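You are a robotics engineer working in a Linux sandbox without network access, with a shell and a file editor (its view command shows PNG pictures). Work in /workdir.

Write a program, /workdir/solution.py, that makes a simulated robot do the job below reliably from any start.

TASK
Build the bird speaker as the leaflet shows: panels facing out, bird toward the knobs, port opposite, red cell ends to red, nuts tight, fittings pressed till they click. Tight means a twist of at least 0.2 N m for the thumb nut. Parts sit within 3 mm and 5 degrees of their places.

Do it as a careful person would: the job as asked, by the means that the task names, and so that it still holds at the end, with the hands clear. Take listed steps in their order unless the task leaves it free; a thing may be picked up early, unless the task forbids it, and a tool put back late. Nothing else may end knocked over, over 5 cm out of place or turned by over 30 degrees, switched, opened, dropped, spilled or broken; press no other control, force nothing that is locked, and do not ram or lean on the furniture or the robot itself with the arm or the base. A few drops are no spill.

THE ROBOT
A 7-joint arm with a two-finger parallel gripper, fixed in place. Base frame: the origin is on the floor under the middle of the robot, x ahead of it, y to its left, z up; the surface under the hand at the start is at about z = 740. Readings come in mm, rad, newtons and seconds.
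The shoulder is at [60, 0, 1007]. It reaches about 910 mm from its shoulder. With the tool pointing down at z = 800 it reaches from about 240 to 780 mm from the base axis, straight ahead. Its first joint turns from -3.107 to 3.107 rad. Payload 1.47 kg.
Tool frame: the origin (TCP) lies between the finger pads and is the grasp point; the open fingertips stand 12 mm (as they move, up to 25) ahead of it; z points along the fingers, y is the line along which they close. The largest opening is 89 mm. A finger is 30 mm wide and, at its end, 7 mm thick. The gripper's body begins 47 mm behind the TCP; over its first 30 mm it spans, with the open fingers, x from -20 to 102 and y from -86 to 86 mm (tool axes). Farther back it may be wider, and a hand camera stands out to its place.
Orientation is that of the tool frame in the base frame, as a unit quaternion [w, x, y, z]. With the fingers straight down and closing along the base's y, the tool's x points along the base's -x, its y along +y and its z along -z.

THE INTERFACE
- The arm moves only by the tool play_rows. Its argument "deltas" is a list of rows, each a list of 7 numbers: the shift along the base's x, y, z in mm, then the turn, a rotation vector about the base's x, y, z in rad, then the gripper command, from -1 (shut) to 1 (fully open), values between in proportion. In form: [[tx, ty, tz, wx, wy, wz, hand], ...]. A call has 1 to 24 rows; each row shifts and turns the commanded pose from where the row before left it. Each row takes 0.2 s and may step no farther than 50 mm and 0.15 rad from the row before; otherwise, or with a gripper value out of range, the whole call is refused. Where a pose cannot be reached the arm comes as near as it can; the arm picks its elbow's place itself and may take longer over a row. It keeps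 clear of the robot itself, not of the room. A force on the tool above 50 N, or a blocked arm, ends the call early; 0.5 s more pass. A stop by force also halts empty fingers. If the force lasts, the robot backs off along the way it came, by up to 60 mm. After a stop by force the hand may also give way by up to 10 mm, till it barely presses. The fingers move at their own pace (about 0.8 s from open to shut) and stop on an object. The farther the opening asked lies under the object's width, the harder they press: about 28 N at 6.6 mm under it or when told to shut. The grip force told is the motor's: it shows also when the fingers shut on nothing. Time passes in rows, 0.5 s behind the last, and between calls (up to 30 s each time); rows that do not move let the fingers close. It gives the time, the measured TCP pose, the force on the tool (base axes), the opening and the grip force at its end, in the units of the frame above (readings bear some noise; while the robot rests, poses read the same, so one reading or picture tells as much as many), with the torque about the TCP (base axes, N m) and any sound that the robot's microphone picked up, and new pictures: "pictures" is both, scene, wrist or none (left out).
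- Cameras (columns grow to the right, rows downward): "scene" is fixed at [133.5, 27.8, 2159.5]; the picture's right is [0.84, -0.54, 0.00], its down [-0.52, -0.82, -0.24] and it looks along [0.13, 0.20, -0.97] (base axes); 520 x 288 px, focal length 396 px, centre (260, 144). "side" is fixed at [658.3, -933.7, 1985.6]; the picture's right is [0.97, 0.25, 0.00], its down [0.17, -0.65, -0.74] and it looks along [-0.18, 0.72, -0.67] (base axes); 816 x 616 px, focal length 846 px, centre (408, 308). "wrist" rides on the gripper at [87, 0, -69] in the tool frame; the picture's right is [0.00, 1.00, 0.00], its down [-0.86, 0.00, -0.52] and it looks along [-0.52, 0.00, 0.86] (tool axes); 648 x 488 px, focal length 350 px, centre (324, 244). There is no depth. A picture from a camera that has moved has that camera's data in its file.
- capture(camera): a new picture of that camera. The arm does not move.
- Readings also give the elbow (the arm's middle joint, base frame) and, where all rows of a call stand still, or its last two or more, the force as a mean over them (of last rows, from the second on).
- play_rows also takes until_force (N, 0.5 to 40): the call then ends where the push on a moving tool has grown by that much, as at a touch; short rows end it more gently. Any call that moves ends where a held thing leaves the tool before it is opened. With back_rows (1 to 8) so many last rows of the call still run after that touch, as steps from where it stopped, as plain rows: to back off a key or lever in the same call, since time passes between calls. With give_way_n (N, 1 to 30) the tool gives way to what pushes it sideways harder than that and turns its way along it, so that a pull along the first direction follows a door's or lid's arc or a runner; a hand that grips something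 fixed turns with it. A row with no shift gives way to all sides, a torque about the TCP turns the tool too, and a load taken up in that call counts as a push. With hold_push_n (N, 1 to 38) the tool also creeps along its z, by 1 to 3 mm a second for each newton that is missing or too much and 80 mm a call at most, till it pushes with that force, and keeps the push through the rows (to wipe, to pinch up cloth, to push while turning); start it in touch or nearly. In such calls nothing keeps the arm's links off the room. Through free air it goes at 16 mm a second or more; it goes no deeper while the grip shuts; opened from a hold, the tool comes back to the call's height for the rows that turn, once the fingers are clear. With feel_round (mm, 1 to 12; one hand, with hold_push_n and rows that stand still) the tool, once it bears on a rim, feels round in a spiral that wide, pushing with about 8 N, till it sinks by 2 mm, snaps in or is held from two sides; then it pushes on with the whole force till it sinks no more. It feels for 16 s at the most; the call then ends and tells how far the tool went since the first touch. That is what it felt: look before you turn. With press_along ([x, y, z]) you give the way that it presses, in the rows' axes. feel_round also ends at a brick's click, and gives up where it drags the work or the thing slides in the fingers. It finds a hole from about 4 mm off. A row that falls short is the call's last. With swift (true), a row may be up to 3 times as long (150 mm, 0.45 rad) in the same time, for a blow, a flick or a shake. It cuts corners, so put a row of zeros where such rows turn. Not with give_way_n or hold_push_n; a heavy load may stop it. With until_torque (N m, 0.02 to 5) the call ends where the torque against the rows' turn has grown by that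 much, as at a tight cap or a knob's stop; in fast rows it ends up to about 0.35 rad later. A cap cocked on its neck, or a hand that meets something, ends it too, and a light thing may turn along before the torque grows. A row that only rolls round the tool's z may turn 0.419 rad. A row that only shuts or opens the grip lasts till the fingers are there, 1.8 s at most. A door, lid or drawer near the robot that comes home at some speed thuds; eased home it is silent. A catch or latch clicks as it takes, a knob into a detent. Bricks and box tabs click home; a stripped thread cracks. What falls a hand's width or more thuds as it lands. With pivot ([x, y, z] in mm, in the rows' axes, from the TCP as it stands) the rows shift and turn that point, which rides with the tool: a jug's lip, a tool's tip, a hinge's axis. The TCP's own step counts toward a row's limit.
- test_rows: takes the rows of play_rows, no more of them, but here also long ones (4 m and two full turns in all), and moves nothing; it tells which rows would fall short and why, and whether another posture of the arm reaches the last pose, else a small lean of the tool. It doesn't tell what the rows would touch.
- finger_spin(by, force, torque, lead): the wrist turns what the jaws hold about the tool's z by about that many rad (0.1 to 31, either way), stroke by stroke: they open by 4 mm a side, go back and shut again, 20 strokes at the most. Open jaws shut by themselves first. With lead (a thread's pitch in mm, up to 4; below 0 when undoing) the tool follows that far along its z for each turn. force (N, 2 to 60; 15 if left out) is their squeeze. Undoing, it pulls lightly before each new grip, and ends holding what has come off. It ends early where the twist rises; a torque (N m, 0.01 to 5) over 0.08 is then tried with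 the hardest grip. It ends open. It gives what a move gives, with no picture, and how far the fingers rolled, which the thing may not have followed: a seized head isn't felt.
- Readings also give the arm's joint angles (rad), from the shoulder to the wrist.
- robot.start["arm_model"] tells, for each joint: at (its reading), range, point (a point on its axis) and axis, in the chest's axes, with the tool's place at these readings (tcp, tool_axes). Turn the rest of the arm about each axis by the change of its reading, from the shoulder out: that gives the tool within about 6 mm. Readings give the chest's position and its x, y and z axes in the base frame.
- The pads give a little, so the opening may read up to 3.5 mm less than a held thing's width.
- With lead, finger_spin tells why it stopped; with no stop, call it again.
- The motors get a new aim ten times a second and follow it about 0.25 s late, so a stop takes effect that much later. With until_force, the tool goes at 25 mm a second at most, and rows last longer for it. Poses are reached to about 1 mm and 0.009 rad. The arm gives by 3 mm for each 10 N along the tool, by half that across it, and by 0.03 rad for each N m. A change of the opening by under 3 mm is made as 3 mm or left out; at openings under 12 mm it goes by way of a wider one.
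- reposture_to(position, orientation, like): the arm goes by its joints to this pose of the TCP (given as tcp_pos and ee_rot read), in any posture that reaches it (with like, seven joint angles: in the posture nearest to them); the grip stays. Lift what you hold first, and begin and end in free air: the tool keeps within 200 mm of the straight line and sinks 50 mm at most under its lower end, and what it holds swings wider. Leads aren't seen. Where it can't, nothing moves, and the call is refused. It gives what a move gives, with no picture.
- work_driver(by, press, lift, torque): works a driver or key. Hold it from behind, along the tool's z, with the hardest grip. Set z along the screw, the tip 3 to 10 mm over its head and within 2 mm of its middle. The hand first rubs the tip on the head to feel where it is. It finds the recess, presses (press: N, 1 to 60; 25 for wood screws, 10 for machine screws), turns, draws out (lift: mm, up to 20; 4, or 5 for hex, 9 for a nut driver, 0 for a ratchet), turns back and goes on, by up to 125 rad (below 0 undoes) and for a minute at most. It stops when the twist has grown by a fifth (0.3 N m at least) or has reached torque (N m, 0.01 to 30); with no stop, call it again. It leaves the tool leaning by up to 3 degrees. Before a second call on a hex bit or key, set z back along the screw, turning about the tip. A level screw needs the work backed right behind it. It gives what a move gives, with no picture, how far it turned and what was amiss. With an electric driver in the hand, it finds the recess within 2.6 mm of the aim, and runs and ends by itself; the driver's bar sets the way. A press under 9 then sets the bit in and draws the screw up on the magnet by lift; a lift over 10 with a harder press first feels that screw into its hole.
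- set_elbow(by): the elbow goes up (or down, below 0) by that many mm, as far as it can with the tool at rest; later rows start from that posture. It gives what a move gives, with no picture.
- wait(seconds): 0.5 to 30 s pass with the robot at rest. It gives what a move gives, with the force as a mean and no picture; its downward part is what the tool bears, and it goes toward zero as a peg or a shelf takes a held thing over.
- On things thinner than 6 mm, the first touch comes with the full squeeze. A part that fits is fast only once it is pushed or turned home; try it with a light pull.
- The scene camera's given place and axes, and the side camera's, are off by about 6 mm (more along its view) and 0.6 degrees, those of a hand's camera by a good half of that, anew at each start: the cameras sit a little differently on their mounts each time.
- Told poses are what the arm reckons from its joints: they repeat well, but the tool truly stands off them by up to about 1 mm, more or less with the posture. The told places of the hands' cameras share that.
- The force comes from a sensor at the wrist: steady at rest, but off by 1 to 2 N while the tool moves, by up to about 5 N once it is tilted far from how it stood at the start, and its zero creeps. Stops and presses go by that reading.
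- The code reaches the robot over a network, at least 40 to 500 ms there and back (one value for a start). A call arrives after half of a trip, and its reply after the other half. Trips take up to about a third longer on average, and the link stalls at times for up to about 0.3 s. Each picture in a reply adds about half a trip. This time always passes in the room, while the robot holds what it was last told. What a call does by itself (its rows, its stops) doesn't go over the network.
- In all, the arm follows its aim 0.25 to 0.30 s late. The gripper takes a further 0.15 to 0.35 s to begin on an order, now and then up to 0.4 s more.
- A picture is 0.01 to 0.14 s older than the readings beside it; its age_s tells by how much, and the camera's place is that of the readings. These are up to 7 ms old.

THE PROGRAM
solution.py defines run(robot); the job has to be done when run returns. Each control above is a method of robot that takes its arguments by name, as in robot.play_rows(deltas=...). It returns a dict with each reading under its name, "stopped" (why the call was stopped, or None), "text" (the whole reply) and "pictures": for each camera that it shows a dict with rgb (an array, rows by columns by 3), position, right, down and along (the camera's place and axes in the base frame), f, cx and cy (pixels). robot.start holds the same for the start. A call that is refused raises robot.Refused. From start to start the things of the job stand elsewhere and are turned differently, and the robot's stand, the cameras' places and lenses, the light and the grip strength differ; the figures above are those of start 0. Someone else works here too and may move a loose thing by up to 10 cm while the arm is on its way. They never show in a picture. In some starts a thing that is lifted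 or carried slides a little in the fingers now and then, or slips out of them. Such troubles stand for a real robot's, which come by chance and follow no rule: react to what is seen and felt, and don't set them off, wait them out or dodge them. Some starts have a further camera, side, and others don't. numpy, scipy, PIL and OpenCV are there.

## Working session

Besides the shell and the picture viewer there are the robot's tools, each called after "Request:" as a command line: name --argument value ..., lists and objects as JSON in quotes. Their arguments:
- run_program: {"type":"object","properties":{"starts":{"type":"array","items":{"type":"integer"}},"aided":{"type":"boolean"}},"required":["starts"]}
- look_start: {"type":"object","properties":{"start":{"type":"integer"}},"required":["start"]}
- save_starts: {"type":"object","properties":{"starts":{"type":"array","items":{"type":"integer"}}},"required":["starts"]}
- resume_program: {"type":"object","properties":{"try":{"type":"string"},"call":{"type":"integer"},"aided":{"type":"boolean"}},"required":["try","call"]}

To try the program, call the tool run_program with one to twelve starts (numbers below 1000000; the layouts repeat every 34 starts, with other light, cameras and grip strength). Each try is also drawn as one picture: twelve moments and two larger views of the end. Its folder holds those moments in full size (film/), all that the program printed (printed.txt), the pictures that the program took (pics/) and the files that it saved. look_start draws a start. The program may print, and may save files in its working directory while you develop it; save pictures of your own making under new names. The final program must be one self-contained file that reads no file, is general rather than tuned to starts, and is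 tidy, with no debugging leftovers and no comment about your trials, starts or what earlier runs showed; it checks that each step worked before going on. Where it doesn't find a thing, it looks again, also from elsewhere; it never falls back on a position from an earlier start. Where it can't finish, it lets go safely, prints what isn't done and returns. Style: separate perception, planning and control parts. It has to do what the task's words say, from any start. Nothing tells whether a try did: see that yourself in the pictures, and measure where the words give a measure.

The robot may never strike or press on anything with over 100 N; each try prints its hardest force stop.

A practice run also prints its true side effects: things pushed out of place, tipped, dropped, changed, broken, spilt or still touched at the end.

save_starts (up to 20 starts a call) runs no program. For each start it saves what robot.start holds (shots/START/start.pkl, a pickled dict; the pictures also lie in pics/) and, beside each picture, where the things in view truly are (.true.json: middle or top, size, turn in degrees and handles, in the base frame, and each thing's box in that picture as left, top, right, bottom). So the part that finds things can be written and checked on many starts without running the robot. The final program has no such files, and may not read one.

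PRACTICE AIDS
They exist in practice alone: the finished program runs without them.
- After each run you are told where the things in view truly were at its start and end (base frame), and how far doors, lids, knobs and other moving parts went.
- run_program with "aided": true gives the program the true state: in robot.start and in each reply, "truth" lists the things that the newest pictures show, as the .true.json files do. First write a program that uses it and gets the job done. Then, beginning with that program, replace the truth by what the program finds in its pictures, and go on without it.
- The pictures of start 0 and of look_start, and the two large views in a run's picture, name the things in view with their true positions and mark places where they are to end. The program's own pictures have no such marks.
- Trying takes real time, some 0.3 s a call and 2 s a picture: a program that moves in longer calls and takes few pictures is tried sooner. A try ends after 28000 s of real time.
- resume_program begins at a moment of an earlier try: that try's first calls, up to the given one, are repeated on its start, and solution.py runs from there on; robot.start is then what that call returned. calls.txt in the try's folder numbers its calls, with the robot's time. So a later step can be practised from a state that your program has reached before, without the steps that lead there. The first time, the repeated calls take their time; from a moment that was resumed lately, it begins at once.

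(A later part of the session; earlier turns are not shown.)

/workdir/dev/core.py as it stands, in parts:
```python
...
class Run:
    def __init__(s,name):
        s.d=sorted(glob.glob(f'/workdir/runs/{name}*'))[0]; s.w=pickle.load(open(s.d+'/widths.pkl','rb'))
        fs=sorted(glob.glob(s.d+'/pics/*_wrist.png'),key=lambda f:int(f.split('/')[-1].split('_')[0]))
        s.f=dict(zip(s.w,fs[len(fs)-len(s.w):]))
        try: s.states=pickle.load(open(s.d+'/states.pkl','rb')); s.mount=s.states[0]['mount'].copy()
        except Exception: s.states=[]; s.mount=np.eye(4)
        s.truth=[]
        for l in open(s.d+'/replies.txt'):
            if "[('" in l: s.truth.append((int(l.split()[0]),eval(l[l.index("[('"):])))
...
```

Request:
run_program --starts '[32,33,1002,2005,3011,4017,5023,6029,7031,8037,9041,10049]'

```text
start 32: the program ran to its end; ended at 2387 s after 643 calls; force stops 0; side effects: none; picture: runs/053_start32/film.png
truly, at the start (base frame, mm): speaker plinth middle [389.0, 422.0, 809.0], turned 147.0 degrees; corner post middle [18.0, 572.0, 796.0], turned -39.0 degrees; corner post middle [65.0, 534.0, 796.0], turned 51.0 degrees; corner post middle [123.0, 558.0, 796.0], turned -7.0 degrees; corner post middle [158.0, 458.0, 796.0], turned -39.0 degrees; bird panel middle [105.0, 630.0, 793.0], turned -39.0 degrees; port panel middle [201.0, 558.0, 793.0], turned -39.0 degrees; rosette panel middle [161.0, 700.0, 793.0], turned -39.0 degrees; rosette panel middle [254.0, 624.0, 793.0], turned -39.0 degrees; top board middle [576.0, 234.0, 761.0], turned -30.0 degrees; small loudspeaker middle [694.0, 208.0, 764.0], turned -30.0 degrees; brass grille middle [659.0, 143.0, 752.0], turned -30.0 degrees; amplifier card middle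 [482.0, 159.0, 771.0], turned -30.0 degrees; battery cell middle [562.0, 130.0, 755.0], turned -30.0 degrees; wooden knob middle [629.0, 82.0, 754.0], turned -30.0 degrees; battery cell middle [544.0, 101.0, 755.0], turned -30.0 degrees
truly, at the end (base frame, mm): speaker plinth middle [389.0, 422.0, 809.0], turned 147.0 degrees; corner post middle [454.0, 418.0, 809.0], turned 146.0 degrees; corner post middle [298.0, 386.0, 809.0], turned -32.0 degrees; corner post middle [392.0, 325.0, 809.0], turned 57.0 degrees; corner post middle [360.0, 480.0, 809.0], turned -123.0 degrees; bird panel middle [408.0, 452.0, 811.0], turned 147.0 degrees; port panel middle [344.0, 354.0, 811.0], turned -33.0 degrees; rosette panel middle [425.0, 370.0, 811.0], turned 57.0 degrees; rosette panel middle [327.0, 435.0, 811.0], turned -123.0 degrees; top board middle [376.0, 402.0, 864.0], turned -33.0 degrees; small loudspeaker middle [376.0, 402.0, 859.0], turned 12.0 degrees; brass grille middle [376.0, 402.0, 876.0], turned 56.0 degrees; amplifier card middle [397.0, 433.0, 790.0], turned 147.0 degrees; battery cell middle [359.0, 377.0, 776.0], turned 147.0 degrees; wooden knob middle [398.0, 508.0, 775.0], turned 25.0 degrees; battery cell middle [376.0, 403.0, 776.0], turned 147.0 degrees
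The bird speaker is built.

start 33: the program ran to its end; ended at 2182 s after 614 calls; force stops 0; side effects: none; picture: runs/053_start33/film.png
truly, at the start (base frame, mm): speaker plinth middle [338.0, 423.0, 809.0], turned 98.0 degrees; corner post middle [-5.0, 624.0, 796.0], turned -45.0 degrees; corner post middle [50.0, 651.0, 796.0], turned 105.0 degrees; corner post middle [103.0, 574.0, 796.0], turned 100.0 degrees; corner post middle [122.0, 497.0, 796.0], turned -45.0 degrees; bird panel middle [87.0, 674.0, 793.0], turned -45.0 degrees; port panel middle [175.0, 593.0, 793.0], turned -45.0 degrees; rosette panel middle [150.0, 737.0, 793.0], turned -45.0 degrees; rosette panel middle [235.0, 652.0, 793.0], turned -45.0 degrees; top board middle [550.0, 253.0, 761.0], turned -38.0 degrees; small loudspeaker middle [664.0, 212.0, 764.0], turned -38.0 degrees; brass grille middle [620.0, 153.0, 752.0], turned -38.0 degrees; amplifier card middle [447.0, 191.0, 771.0], turned -38.0 degrees; battery cell middle [522.0, 152.0, 755.0], turned -38.0 degrees; wooden knob middle [584.0, 95.0, 754.0], turned -38.0 degrees; battery cell middle [502.0, 125.0, 755.0], turned -38.0 degrees
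truly, at the end (base frame, mm): speaker plinth middle [338.0, 423.0, 809.0], turned 98.0 degrees; corner post middle [251.0, 467.0, 809.0], turned -81.0 degrees; corner post middle [267.0, 356.0, 809.0], turned 8.0 degrees; corner post middle [378.0, 373.0, 809.0], turned 98.0 degrees; corner post middle [362.0, 484.0, 809.0], turned -172.0 degrees; bird panel middle [373.0, 429.0, 811.0], turned 98.0 degrees; port panel middle [257.0, 412.0, 811.0], turned -82.0 degrees; rosette panel middle [323.0, 362.0, 811.0], turned 9.0 degrees; rosette panel middle [306.0, 478.0, 811.0], turned -172.0 degrees; top board middle [315.0, 421.0, 864.0], turned 8.0 degrees; small loudspeaker middle [315.0, 421.0, 859.0], turned 1.0 degrees; brass grille middle [315.0, 421.0, 876.0], turned 47.0 degrees; amplifier card middle [351.0, 425.0, 790.0], turned 98.0 degrees; battery cell middle [285.0, 416.0, 776.0], turned 98.0 degrees; wooden knob middle [419.0, 395.0, 775.0], turned 34.0 degrees; battery cell middle [316.0, 420.0, 776.0], turned 98.0 degrees
The bird speaker is built.

start 1002: the program ran to its end; ended at 2047 s after 595 calls; force stops 0; side effects: none; picture: runs/053_start1002/film.png
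truly, at the start (base frame, mm): speaker plinth middle [428.0, 468.0, 809.0], turned -148.0 degrees; corner post middle [52.0, 633.0, 796.0], turned -48.0 degrees; corner post middle [104.0, 641.0, 796.0], turned -131.0 degrees; corner post middle [195.0, 562.0, 796.0], turned 165.0 degrees; corner post middle [173.0, 500.0, 796.0], turned -48.0 degrees; bird panel middle [146.0, 678.0, 793.0], turned -48.0 degrees; port panel middle [231.0, 593.0, 793.0], turned -48.0 degrees; rosette panel middle [212.0, 739.0, 793.0], turned -48.0 degrees; rosette panel middle [293.0, 650.0, 793.0], turned -48.0 degrees; top board middle [643.0, 259.0, 761.0], turned -51.0 degrees; small loudspeaker middle [744.0, 192.0, 764.0], turned -51.0 degrees; brass grille middle [688.0, 144.0, 752.0], turned -51.0 degrees; amplifier card middle [528.0, 222.0, 771.0], turned -51.0 degrees; battery cell middle [592.0, 167.0, 755.0], turned -51.0 degrees; wooden knob middle [638.0, 97.0, 754.0], turned -51.0 degrees; battery cell middle [566.0, 146.0, 755.0], turned -51.0 degrees
truly, at the end (base frame, mm): speaker plinth middle [428.0, 468.0, 809.0], turned -148.0 degrees; corner post middle [422.0, 371.0, 809.0], turned 32.0 degrees; corner post middle [458.0, 525.0, 809.0], turned -148.0 degrees; corner post middle [517.0, 430.0, 809.0], turned 121.0 degrees; corner post middle [363.0, 466.0, 809.0], turned -58.0 degrees; bird panel middle [409.0, 498.0, 811.0], turned -148.0 degrees; port panel middle [471.0, 399.0, 811.0], turned 32.0 degrees; rosette panel middle [490.0, 479.0, 811.0], turned 122.0 degrees; rosette panel middle [391.0, 417.0, 811.0], turned -58.0 degrees; top board middle [441.0, 448.0, 864.0], turned -58.0 degrees; small loudspeaker middle [441.0, 448.0, 859.0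], turned -4.0 degrees; brass grille middle [441.0, 448.0, 876.0], turned 40.0 degrees; amplifier card middle [421.0, 480.0, 790.0], turned -148.0 degrees; battery cell middle [456.0, 422.0, 776.0], turned -148.0 degrees; wooden knob middle [354.0, 512.0, 775.0], turned 97.0 degrees; battery cell middle [440.0, 449.0, 776.0], turned -148.0 degrees
The bird speaker is built.

start 2005: the program ran to its end; ended at 1910 s after 594 calls; force stops 0; side effects: none; picture: runs/053_start2005/film.png
truly, at the start (base frame, mm): speaker plinth middle [338.0, 423.0, 809.0], turned 98.0 degrees; corner post middle [-5.0, 624.0, 796.0], turned -45.0 degrees; corner post middle [50.0, 651.0, 796.0], turned 105.0 degrees; corner post middle [103.0, 574.0, 796.0], turned 100.0 degrees; corner post middle [122.0, 497.0, 796.0], turned -45.0 degrees; bird panel middle [87.0, 674.0, 793.0], turned -45.0 degrees; port panel middle [175.0, 593.0, 793.0], turned -45.0 degrees; rosette panel middle [150.0, 737.0, 793.0], turned -45.0 degrees; rosette panel middle [235.0, 652.0, 793.0], turned -45.0 degrees; top board middle [550.0, 253.0, 761.0], turned -38.0 degrees; small loudspeaker middle [664.0, 212.0, 764.0], turned -38.0 degrees; brass grille middle [620.0, 153.0, 752.0], turned -38.0 degrees; amplifier card middle [447.0, 191.0, 771.0], turned -38.0 degrees; battery cell middle [522.0, 152.0, 755.0], turned -38.0 degrees; wooden knob middle [584.0, 95.0, 754.0], turned -38.0 degrees; battery cell middle [502.0, 125.0, 755.0], turned -38.0 degrees
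truly, at the end (base frame, mm): speaker plinth middle [338.0, 423.0, 809.0], turned 98.0 degrees; corner post middle [251.0, 468.0, 809.0], turned -82.0 degrees; corner post middle [267.0, 357.0, 809.0], turned 8.0 degrees; corner post middle [378.0, 372.0, 809.0], turned 98.0 degrees; corner post middle [362.0, 483.0, 809.0], turned -172.0 degrees; bird panel middle [373.0, 428.0, 811.0], turned 98.0 degrees; port panel middle [257.0, 411.0, 811.0], turned -82.0 degrees; rosette panel middle [322.0, 362.0, 811.0], turned 8.0 degrees; rosette panel middle [306.0, 478.0, 811.0], turned -172.0 degrees; top board middle [315.0, 420.0, 864.0], turned 8.0 degrees; small loudspeaker middle [314.0, 420.0, 859.0], turned 0.0 degrees; brass grille middle [315.0, 420.0, 876.0], turned -63.0 degrees; amplifier card middle [351.0, 425.0, 790.0], turned 98.0 degrees; battery cell middle [285.0, 416.0, 776.0], turned 98.0 degrees; wooden knob middle [408.0, 473.0, 775.0], turned -88.0 degrees; battery cell middle [316.0, 420.0, 776.0], turned 98.0 degrees
Setback: the grille has left the fingers.
The bird speaker is built.

start 3011: the program ran to its end; ended at 2123 s after 599 calls; force stops 0; side effects: none; picture: runs/053_start3011/film.png
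truly, at the start (base frame, mm): speaker plinth middle [417.0, 368.0, 809.0], turned 152.0 degrees; corner post middle [46.0, 532.0, 796.0], turned -44.0 degrees; corner post middle [104.0, 564.0, 796.0], turned -48.0 degrees; corner post middle [174.0, 472.0, 796.0], turned -46.0 degrees; corner post middle [175.0, 407.0, 796.0], turned -44.0 degrees; bird panel middle [137.0, 583.0, 793.0], turned -44.0 degrees; port panel middle [227.0, 504.0, 793.0], turned -44.0 degrees; rosette panel middle [199.0, 648.0, 793.0], turned -44.0 degrees; rosette panel middle [286.0, 564.0, 793.0], turned -44.0 degrees; top board middle [630.0, 187.0, 761.0], turned -44.0 degrees; small loudspeaker middle [738.0, 134.0, 764.0], turned -44.0 degrees; brass grille middle [688.0, 79.0, 752.0], turned -44.0 degrees; amplifier card middle [521.0, 136.0, 771.0], turned -44.0 degrees; battery cell middle [591.0, 89.0, 755.0], turned -44.0 degrees; wooden knob middle [645.0, 26.0, 754.0], turned -44.0 degrees; battery cell middle [567.0, 65.0, 755.0], turned -44.0 degrees
truly, at the end (base frame, mm): speaker plinth middle [416.0, 367.0, 809.0], turned 151.0 degrees; corner post middle [328.0, 324.0, 809.0], turned -29.0 degrees; corner post middle [427.0, 271.0, 809.0], turned 61.0 degrees; corner post middle [481.0, 370.0, 809.0], turned 151.0 degrees; corner post middle [382.0, 423.0, 809.0], turned -119.0 degrees; bird panel middle [433.0, 400.0, 811.0], turned 151.0 degrees; port panel middle [377.0, 296.0, 811.0], turned -28.0 degrees; rosette panel middle [353.0, 374.0, 811.0], turned -118.0 degrees; rosette panel middle [456.0, 318.0, 811.0], turned 61.0 degrees; top board middle [405.0, 347.0, 864.0], turned -29.0 degrees; small loudspeaker middle [404.0, 347.0, 859.0], turned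 -29.0 degrees; brass grille middle [405.0, 347.0, 876.0], turned 48.0 degrees; amplifier card middle [423.0, 379.0, 790.0], turned 151.0 degrees; battery cell middle [390.0, 320.0, 776.0], turned 151.0 degrees; wooden knob middle [417.0, 454.0, 775.0], turned 32.0 degrees; battery cell middle [405.0, 348.0, 776.0], turned 151.0 degrees
The bird speaker is built.

start 4017: the program ran to its end; ended at 2182 s after 667 calls; force stops 0; side effects: none; picture: runs/053_start4017/film.png
truly, at the start (base frame, mm): speaker plinth middle [349.0, 526.0, 809.0], turned -59.0 degrees; corner post middle [-14.0, 716.0, 796.0], turned -51.0 degrees; corner post middle [80.0, 676.0, 796.0], turned 131.0 degrees; corner post middle [45.0, 719.0, 796.0], turned -167.0 degrees; corner post middle [100.0, 577.0, 796.0], turned -51.0 degrees; bird panel middle [82.0, 756.0, 793.0], turned -51.0 degrees; port panel middle [162.0, 666.0, 793.0], turned -51.0 degrees; rosette panel middle [151.0, 813.0, 793.0], turned -51.0 degrees; rosette panel middle [227.0, 720.0, 793.0], turned -51.0 degrees; top board middle [527.0, 361.0, 761.0], turned -50.0 degrees; small loudspeaker middle [629.0, 296.0, 764.0], turned -50.0 degrees; brass grille middle [573.0, 247.0, 752.0], turned -50.0 degrees; amplifier card middle [413.0, 322.0, 771.0], turned -50.0 degrees; battery cell middle [477.0, 268.0, 755.0], turned -51.0 degrees; wooden knob middle [524.0, 199.0, 754.0], turned -50.0 degrees; battery cell middle [451.0, 246.0, 755.0], turned -51.0 degrees
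truly, at the end (base frame, mm): speaker plinth middle [335.0, 502.0, 809.0], turned -59.0 degrees; corner post middle [374.0, 592.0, 809.0], turned -149.0 degrees; corner post middle [336.0, 438.0, 809.0], turned 32.0 degrees; corner post middle [432.0, 496.0, 809.0], turned 121.0 degrees; corner post middle [277.0, 533.0, 809.0], turned -59.0 degrees; bird panel middle [304.0, 484.0, 811.0], turned -59.0 degrees; port panel middle [404.0, 545.0, 811.0], turned 121.0 degrees; rosette panel middle [324.0, 565.0, 811.0], turned -149.0 degrees; rosette panel middle [385.0, 465.0, 811.0], turned 31.0 degrees; top board middle [354.0, 515.0, 864.0], turned -59.0 degrees; small loudspeaker middle [354.0, 516.0, 859.0], turned -19.0 degrees; brass grille middle [354.0, 515.0, 876.0], turned -94.0 degrees; amplifier card middle [323.0, 495.0, 790.0], turned -59.0 degrees; battery cell middle [380.0, 530.0, 776.0], turned -59.0 degrees; wooden knob middle [290.0, 428.0, 775.0], turned -170.0 degrees; battery cell middle [354.0, 514.0, 776.0], turned -59.0 degrees
Setback: the arm was stopped: stopped in row 7: the held thing left the tool; the commanded pose is now the measured one.
The bird speaker is built.

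start 5023: the program ran to its end; ended at 2736 s after 661 calls; force stops 0; side effects: none; picture: runs/053_start5023/film.png
truly, at the start (base frame, mm): speaker plinth middle [439.0, 456.0, 809.0], turned -43.0 degrees; corner post middle [23.0, 679.0, 796.0], turned -47.0 degrees; corner post middle [205.0, 708.0, 796.0], turned 165.0 degrees; corner post middle [104.0, 638.0, 796.0], turned -19.0 degrees; corner post middle [146.0, 547.0, 796.0], turned -47.0 degrees; bird panel middle [117.0, 725.0, 793.0], turned -47.0 degrees; port panel middle [203.0, 641.0, 793.0], turned -47.0 degrees; rosette panel middle [182.0, 786.0, 793.0], turned -47.0 degrees; rosette panel middle [264.0, 699.0, 793.0], turned -47.0 degrees; top board middle [606.0, 291.0, 761.0], turned -49.0 degrees; small loudspeaker middle [710.0, 229.0, 764.0], turned -49.0 degrees; brass grille middle [655.0, 179.0, 752.0], turned -49.0 degrees; amplifier card middle [493.0, 249.0, 771.0], turned -49.0 degrees; battery cell middle [559.0, 197.0, 755.0], turned -49.0 degrees; wooden knob middle [608.0, 129.0, 754.0], turned -49.0 degrees; battery cell middle [534.0, 174.0, 755.0], turned -49.0 degrees
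truly, at the end (base frame, mm): speaker plinth middle [427.0, 442.0, 809.0], turned -43.0 degrees; corner post middle [522.0, 463.0, 809.0], turned 137.0 degrees; corner post middle [440.0, 539.0, 809.0], turned -133.0 degrees; corner post middle [364.0, 457.0, 809.0], turned -43.0 degrees; corner post middle [446.0, 381.0, 809.0], turned 48.0 degrees; bird panel middle [403.0, 417.0, 811.0], turned -43.0 degrees; port panel middle [482.0, 503.0, 811.0], turned 138.0 degrees; rosette panel middle [400.0, 500.0, 811.0], turned -132.0 degrees; rosette panel middle [486.0, 421.0, 811.0], turned 47.0 degrees; top board middle [443.0, 460.0, 864.0], turned -43.0 degrees; small loudspeaker middle [706.0, 222.0, 764.0], turned -48.0 degrees; brass grille middle [652.0, 169.0, 752.0], turned -48.0 degrees; amplifier card middle [418.0, 432.0, 790.0], turned -42.0 degrees; battery cell middle [463.0, 482.0, 776.0], turned -43.0 degrees; wooden knob middle [606.0, 119.0, 754.0], turned -48.0 degrees; battery cell middle [442.0, 459.0, 776.0], turned -42.0 degrees
Setback: the post has left the fingers.
Setback: the thumb nut is not where it was seen.
Setback: the arm was stopped: stopped in row 9: the held thing left the tool; the commanded pose is now the measured one.
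Setback: the fallen thumb nut cannot be taken up.
Setback: the thumb nut is not where it was seen.
Setback: the fingers missed the thumb nut.
Setback: the fallen thumb nut cannot be taken up.
Setback: the fallen thumb nut cannot be taken up.
Setback: the fallen thumb nut cannot be taken up.
Setback: the fallen thumb nut cannot be taken up.
Setback: the fallen thumb nut cannot be taken up.
Setback: the fallen thumb nut cannot be taken up.
Setback: the fallen thumb nut cannot be taken up.
Setback: the fallen thumb nut cannot be taken up.
Setback: the fallen thumb nut cannot be taken up.
Setback: the fallen thumb nut cannot be taken up.
Setback: the fallen thumb nut cannot be taken up.
Setback: the fallen thumb nut cannot be taken up.
Setback: the fallen thumb nut cannot be taken up.
Setback: the fallen thumb nut cannot be taken up.
Setback: the fallen thumb nut cannot be taken up.
Not done: thumb nut, thumb nut, loudspeaker, grille, knob, knob.

start 6029: the program ran to its end; ended at 2162 s after 618 calls; force stops 0; side effects: none; picture: runs/053_start6029/film.png
truly, at the start (base frame, mm): speaker plinth middle [338.0, 467.0, 809.0], turned -37.0 degrees; corner post middle [-13.0, 627.0, 796.0], turned -43.0 degrees; corner post middle [106.0, 591.0, 796.0], turned -107.0 degrees; corner post middle [75.0, 545.0, 796.0], turned 47.0 degrees; corner post middle [118.0, 504.0, 796.0], turned -43.0 degrees; bird panel middle [78.0, 679.0, 793.0], turned -43.0 degrees; port panel middle [169.0, 600.0, 793.0], turned -43.0 degrees; rosette panel middle [139.0, 744.0, 793.0], turned -43.0 degrees; rosette panel middle [227.0, 662.0, 793.0], turned -43.0 degrees; top board middle [528.0, 296.0, 761.0], turned -36.0 degrees; small loudspeaker middle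 [642.0, 258.0, 764.0], turned -36.0 degrees; brass grille middle [601.0, 197.0, 752.0], turned -36.0 degrees; amplifier card middle [427.0, 229.0, 771.0], turned -36.0 degrees; battery cell middle [503.0, 193.0, 755.0], turned -36.0 degrees; wooden knob middle [566.0, 138.0, 754.0], turned -36.0 degrees; battery cell middle [483.0, 166.0, 755.0], turned -36.0 degrees
truly, at the end (base frame, mm): speaker plinth middle [339.0, 467.0, 809.0], turned -37.0 degrees; corner post middle [275.0, 475.0, 809.0], turned -37.0 degrees; corner post middle [431.0, 497.0, 809.0], turned 143.0 degrees; corner post middle [343.0, 564.0, 809.0], turned -127.0 degrees; corner post middle [364.0, 407.0, 809.0], turned 53.0 degrees; bird panel middle [318.0, 439.0, 811.0], turned -37.0 degrees; port panel middle [389.0, 532.0, 811.0], turned 143.0 degrees; rosette panel middle [306.0, 521.0, 811.0], turned -127.0 degrees; rosette panel middle [400.0, 450.0, 811.0], turned 53.0 degrees; top board middle [354.0, 485.0, 864.0], turned -37.0 degrees; small loudspeaker middle [353.0, 486.0, 859.0], turned -13.0 degrees; brass grille middle [354.0, 485.0, 876.0], turned 48.0 degrees; amplifier card middle [330.0, 456.0, 790.0], turned -37.0 degrees; battery cell middle [371.0, 510.0, 776.0], turned -37.0 degrees; wooden knob middle [324.0, 382.0, 775.0], turned -104.0 degrees; battery cell middle [352.0, 485.0, 776.0], turned -37.0 degrees
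The bird speaker is built.

start 7031: the program ran to its end; ended at 1789 s after 595 calls; force stops 0; side effects: none; picture: runs/053_start7031/film.png
truly, at the start (base frame, mm): speaker plinth middle [321.0, 504.0, 809.0], turned -150.0 degrees; corner post middle [-21.0, 711.0, 796.0], turned -47.0 degrees; corner post middle [21.0, 667.0, 796.0], turned 43.0 degrees; corner post middle [42.0, 720.0, 796.0], turned -133.0 degrees; corner post middle [103.0, 580.0, 796.0], turned -47.0 degrees; bird panel middle [73.0, 758.0, 793.0], turned -47.0 degrees; port panel middle [159.0, 674.0, 793.0], turned -47.0 degrees; rosette panel middle [138.0, 819.0, 793.0], turned -47.0 degrees; rosette panel middle [220.0, 732.0, 793.0], turned -47.0 degrees; top board middle [556.0, 360.0, 761.0], turned -54.0 degrees; small loudspeaker middle [653.0, 288.0, 764.0], turned -54.0 degrees; brass grille middle [594.0, 243.0, 752.0], turned -54.0 degrees; amplifier card middle [440.0, 329.0, 771.0], turned -54.0 degrees; battery cell middle [500.0, 270.0, 755.0], turned -55.0 degrees; wooden knob middle [543.0, 199.0, 754.0], turned -54.0 degrees; battery cell middle [473.0, 251.0, 755.0], turned -55.0 degrees
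truly, at the end (base frame, mm): speaker plinth middle [321.0, 504.0, 809.0], turned -150.0 degrees; corner post middle [312.0, 406.0, 809.0], turned 30.0 degrees; corner post middle [256.0, 504.0, 809.0], turned -60.0 degrees; corner post middle [354.0, 560.0, 809.0], turned -150.0 degrees; bird panel middle [304.0, 535.0, 811.0], turned -150.0 degrees; rosette panel middle [282.0, 454.0, 811.0], turned -60.0 degrees; top board middle [332.0, 483.0, 864.0], turned -60.0 degrees; small loudspeaker middle [333.0, 483.0, 859.0], turned -25.0 degrees; brass grille middle [332.0, 483.0, 876.0], turned 51.0 degrees; amplifier card middle [314.0, 516.0, 790.0], turned -150.0 degrees; battery cell middle [347.0, 457.0, 776.0], turned -150.0 degrees; wooden knob middle [318.0, 590.0, 775.0], turned 142.0 degrees; battery cell middle [332.0, 484.0, 776.0], turned -150.0 degrees; wooden knob middle [248.0, 550.0, 775.0], turned 91.0 degrees; thumb nut middle [409.0, 462.0, 876.0], turned 34.0 degrees; thumb nut middle [353.0, 560.0, 876.0], turned -42.0 degrees
The bird speaker is built.

start 8037: the program ran to its end; ended at 2044 s after 609 calls; force stops 0; side effects: none; picture: runs/053_start8037/film.png
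truly, at the start (base frame, mm): speaker plinth middle [336.0, 463.0, 809.0], turned 132.0 degrees; corner post middle [-21.0, 643.0, 796.0], turned -48.0 degrees; corner post middle [19.0, 599.0, 796.0], turned 42.0 degrees; corner post middle [64.0, 622.0, 796.0], turned -44.0 degrees; corner post middle [99.0, 509.0, 796.0], turned -48.0 degrees; bird panel middle [74.0, 687.0, 793.0], turned -48.0 degrees; port panel middle [157.0, 601.0, 793.0], turned -48.0 degrees; rosette panel middle [141.0, 747.0, 793.0], turned -48.0 degrees; rosette panel middle [220.0, 657.0, 793.0], turned -48.0 degrees; top board middle [535.0, 302.0, 761.0], turned -46.0 degrees; small loudspeaker middle [641.0, 244.0, 764.0], turned -46.0 degrees; brass grille middle [588.0, 192.0, 752.0], turned -46.0 degrees; amplifier card middle [423.0, 255.0, 771.0], turned -46.0 degrees; battery cell middle [492.0, 206.0, 755.0], turned -47.0 degrees; wooden knob middle [543.0, 140.0, 754.0], turned -46.0 degrees; battery cell middle [467.0, 182.0, 755.0], turned -47.0 degrees
truly, at the end (base frame, mm): speaker plinth middle [336.0, 463.0, 809.0], turned 132.0 degrees; corner post middle [397.0, 443.0, 809.0], turned 131.0 degrees; corner post middle [314.0, 368.0, 809.0], turned 42.0 degrees; corner post middle [239.0, 451.0, 809.0], turned -48.0 degrees; corner post middle [322.0, 526.0, 809.0], turned -137.0 degrees; bird panel middle [362.0, 487.0, 811.0], turned 132.0 degrees; port panel middle [275.0, 408.0, 811.0], turned -48.0 degrees; rosette panel middle [357.0, 404.0, 811.0], turned 42.0 degrees; rosette panel middle [279.0, 491.0, 811.0], turned -138.0 degrees; top board middle [318.0, 447.0, 864.0], turned -48.0 degrees; small loudspeaker middle [319.0, 447.0, 859.0], turned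 -19.0 degrees; brass grille middle [318.0, 447.0, 876.0], turned 56.0 degrees; amplifier card middle [346.0, 472.0, 790.0], turned 132.0 degrees; battery cell middle [296.0, 427.0, 776.0], turned 132.0 degrees; wooden knob middle [365.0, 544.0, 775.0], turned 9.0 degrees; battery cell middle [319.0, 448.0, 776.0], turned 132.0 degrees
The bird speaker is built.

start 9041: the program ran to its end; ended at 2068 s after 604 calls; force stops 0; side effects: none; picture: runs/053_start9041/film.png
truly, at the start (base frame, mm): speaker plinth middle [372.0, 399.0, 809.0], turned -39.0 degrees; corner post middle [57.0, 612.0, 796.0], turned -39.0 degrees; corner post middle [104.0, 574.0, 796.0], turned 51.0 degrees; corner post middle [166.0, 599.0, 796.0], turned 101.0 degrees; corner post middle [197.0, 499.0, 796.0], turned -39.0 degrees; bird panel middle [143.0, 671.0, 793.0], turned -39.0 degrees; port panel middle [240.0, 600.0, 793.0], turned -39.0 degrees; rosette panel middle [199.0, 741.0, 793.0], turned -39.0 degrees; rosette panel middle [292.0, 666.0, 793.0], turned -39.0 degrees; top board middle [602.0, 298.0, 761.0], turned -51.0 degrees; small loudspeaker middle [702.0, 231.0, 764.0], turned -51.0 degrees; brass grille middle [646.0, 184.0, 752.0], turned -51.0 degrees; amplifier card middle [487.0, 262.0, 771.0], turned -51.0 degrees; battery cell middle [550.0, 206.0, 755.0], turned -52.0 degrees; wooden knob middle [596.0, 137.0, 754.0], turned -51.0 degrees; battery cell middle [524.0, 185.0, 755.0], turned -52.0 degrees
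truly, at the end (base frame, mm): speaker plinth middle [372.0, 400.0, 809.0], turned -39.0 degrees; corner post middle [466.0, 426.0, 809.0], turned 141.0 degrees; corner post middle [395.0, 339.0, 809.0], turned 51.0 degrees; corner post middle [378.0, 497.0, 809.0], turned -129.0 degrees; corner post middle [308.0, 410.0, 809.0], turned -38.0 degrees; bird panel middle [350.0, 372.0, 811.0], turned -39.0 degrees; port panel middle [423.0, 464.0, 811.0], turned 141.0 degrees; rosette panel middle [341.0, 455.0, 811.0], turned -129.0 degrees; rosette panel middle [432.0, 381.0, 811.0], turned 51.0 degrees; top board middle [387.0, 418.0, 864.0], turned -39.0 degrees; small loudspeaker middle [387.0, 418.0, 859.0], turned -15.0 degrees; brass grille middle [387.0, 418.0, 876.0], turned 45.0 degrees; amplifier card middle [363.0, 389.0, 790.0], turned -39.0 degrees; battery cell middle [405.0, 441.0, 776.0], turned -39.0 degrees; wooden knob middle [293.0, 365.0, 775.0], turned 104.0 degrees; battery cell middle [386.0, 417.0, 776.0], turned -39.0 degrees
Setback: the thumb nut is not where it was seen.
The bird speaker is built.

start 10049: the program ran to its end; ended at 2680 s after 712 calls; force stops 0; side effects: none; picture: runs/053_start10049/film.png
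truly, at the start (base frame, mm): speaker plinth middle [417.0, 368.0, 809.0], turned 152.0 degrees; corner post middle [46.0, 532.0, 796.0], turned -44.0 degrees; corner post middle [104.0, 564.0, 796.0], turned -48.0 degrees; corner post middle [174.0, 472.0, 796.0], turned -46.0 degrees; corner post middle [175.0, 407.0, 796.0], turned -44.0 degrees; bird panel middle [137.0, 583.0, 793.0], turned -44.0 degrees; port panel middle [227.0, 504.0, 793.0], turned -44.0 degrees; rosette panel middle [199.0, 648.0, 793.0], turned -44.0 degrees; rosette panel middle [286.0, 564.0, 793.0], turned -44.0 degrees; top board middle [630.0, 187.0, 761.0], turned -44.0 degrees; small loudspeaker middle [738.0, 134.0, 764.0], turned -44.0 degrees; brass grille middle [688.0, 79.0, 752.0], turned -44.0 degrees; amplifier card middle [521.0, 136.0, 771.0], turned -44.0 degrees; battery cell middle [591.0, 89.0, 755.0], turned -44.0 degrees; wooden knob middle [645.0, 26.0, 754.0], turned -44.0 degrees; battery cell middle [567.0, 65.0, 755.0], turned -44.0 degrees
truly, at the end (base frame, mm): speaker plinth middle [416.0, 368.0, 809.0], turned 151.0 degrees; corner post middle [329.0, 325.0, 809.0], turned -29.0 degrees; corner post middle [428.0, 271.0, 809.0], turned 61.0 degrees; corner post middle [481.0, 369.0, 809.0], turned 151.0 degrees; corner post middle [383.0, 423.0, 809.0], turned -118.0 degrees; bird panel middle [434.0, 399.0, 811.0], turned 151.0 degrees; port panel middle [377.0, 297.0, 811.0], turned -29.0 degrees; rosette panel middle [354.0, 375.0, 811.0], turned -119.0 degrees; rosette panel middle [457.0, 319.0, 811.0], turned 61.0 degrees; top board middle [405.0, 348.0, 864.0], turned -29.0 degrees; small loudspeaker middle [405.0, 348.0, 859.0], turned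 -28.0 degrees; brass grille middle [405.0, 348.0, 876.0], turned 47.0 degrees; amplifier card middle [423.0, 379.0, 790.0], turned 151.0 degrees; battery cell middle [391.0, 321.0, 776.0], turned 151.0 degrees; wooden knob middle [488.0, 416.0, 775.0], turned 77.0 degrees; battery cell middle [405.0, 348.0, 776.0], turned 151.0 degrees
Setback: the thumb nut is not fast.
The bird speaker is built.
```

```bash
cd /workdir; cmp solution.py dev/final_v10.py && echo same; ls runs/053_start5023/pics/*.png | sed 's/.*\///;s/_wrist.png//' | sort -n | tr '\n' ' '; wc -l src/*.py
```

```text
same
000 000_scene.png 000_side.png 004 005 007 008 010 011 013 014 016 017 021 022 023 025 037 041 048 050 069 070 077 079 093 095 102 103 121 131 133 140 141 152 153 154 156 158 159 160 162 163 164 171 172 187 191 199 200 221 224 230 232 247 249 250 251 252 253 254 262 263 282 284 285 292 293 312 313 316 324 325 344 346 348 356 357 368 370 371 379 380 392 393 400 401 412 413 419 421 457 458 464 465 498 499 502 503 505 507 509 511 512 518 520 521 522 525 527 529 531 532 533 536 538 540 541 543 544 547 548 565 566 567 569 571 573 575 576 577 580 582 584 586 587 588 590 592 594 599 600 601 603 605 607 609 610 611 613 615 618 620 621 622 624 626 628 630 631 632 635 637 639 641 642 645 647 649 651 653 654 656 658 660 662 664 665 666 668 670 672 674 676 677 679 681 683 685 686 687 689 691 693 697 699 700 702 704 706 708 709 710 712 714 716 718 719 720 723 725 727    244 src/a_geometry.py
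   506 src/b_parts.py
   200 src/c_fit.py
   230 src/d_search.py
   310 src/e_scene.py
   314 src/f_plan.py
   183 src/g_arm.py
   177 src/h_look.py
   545 src/i_job.py
  2709 total
```

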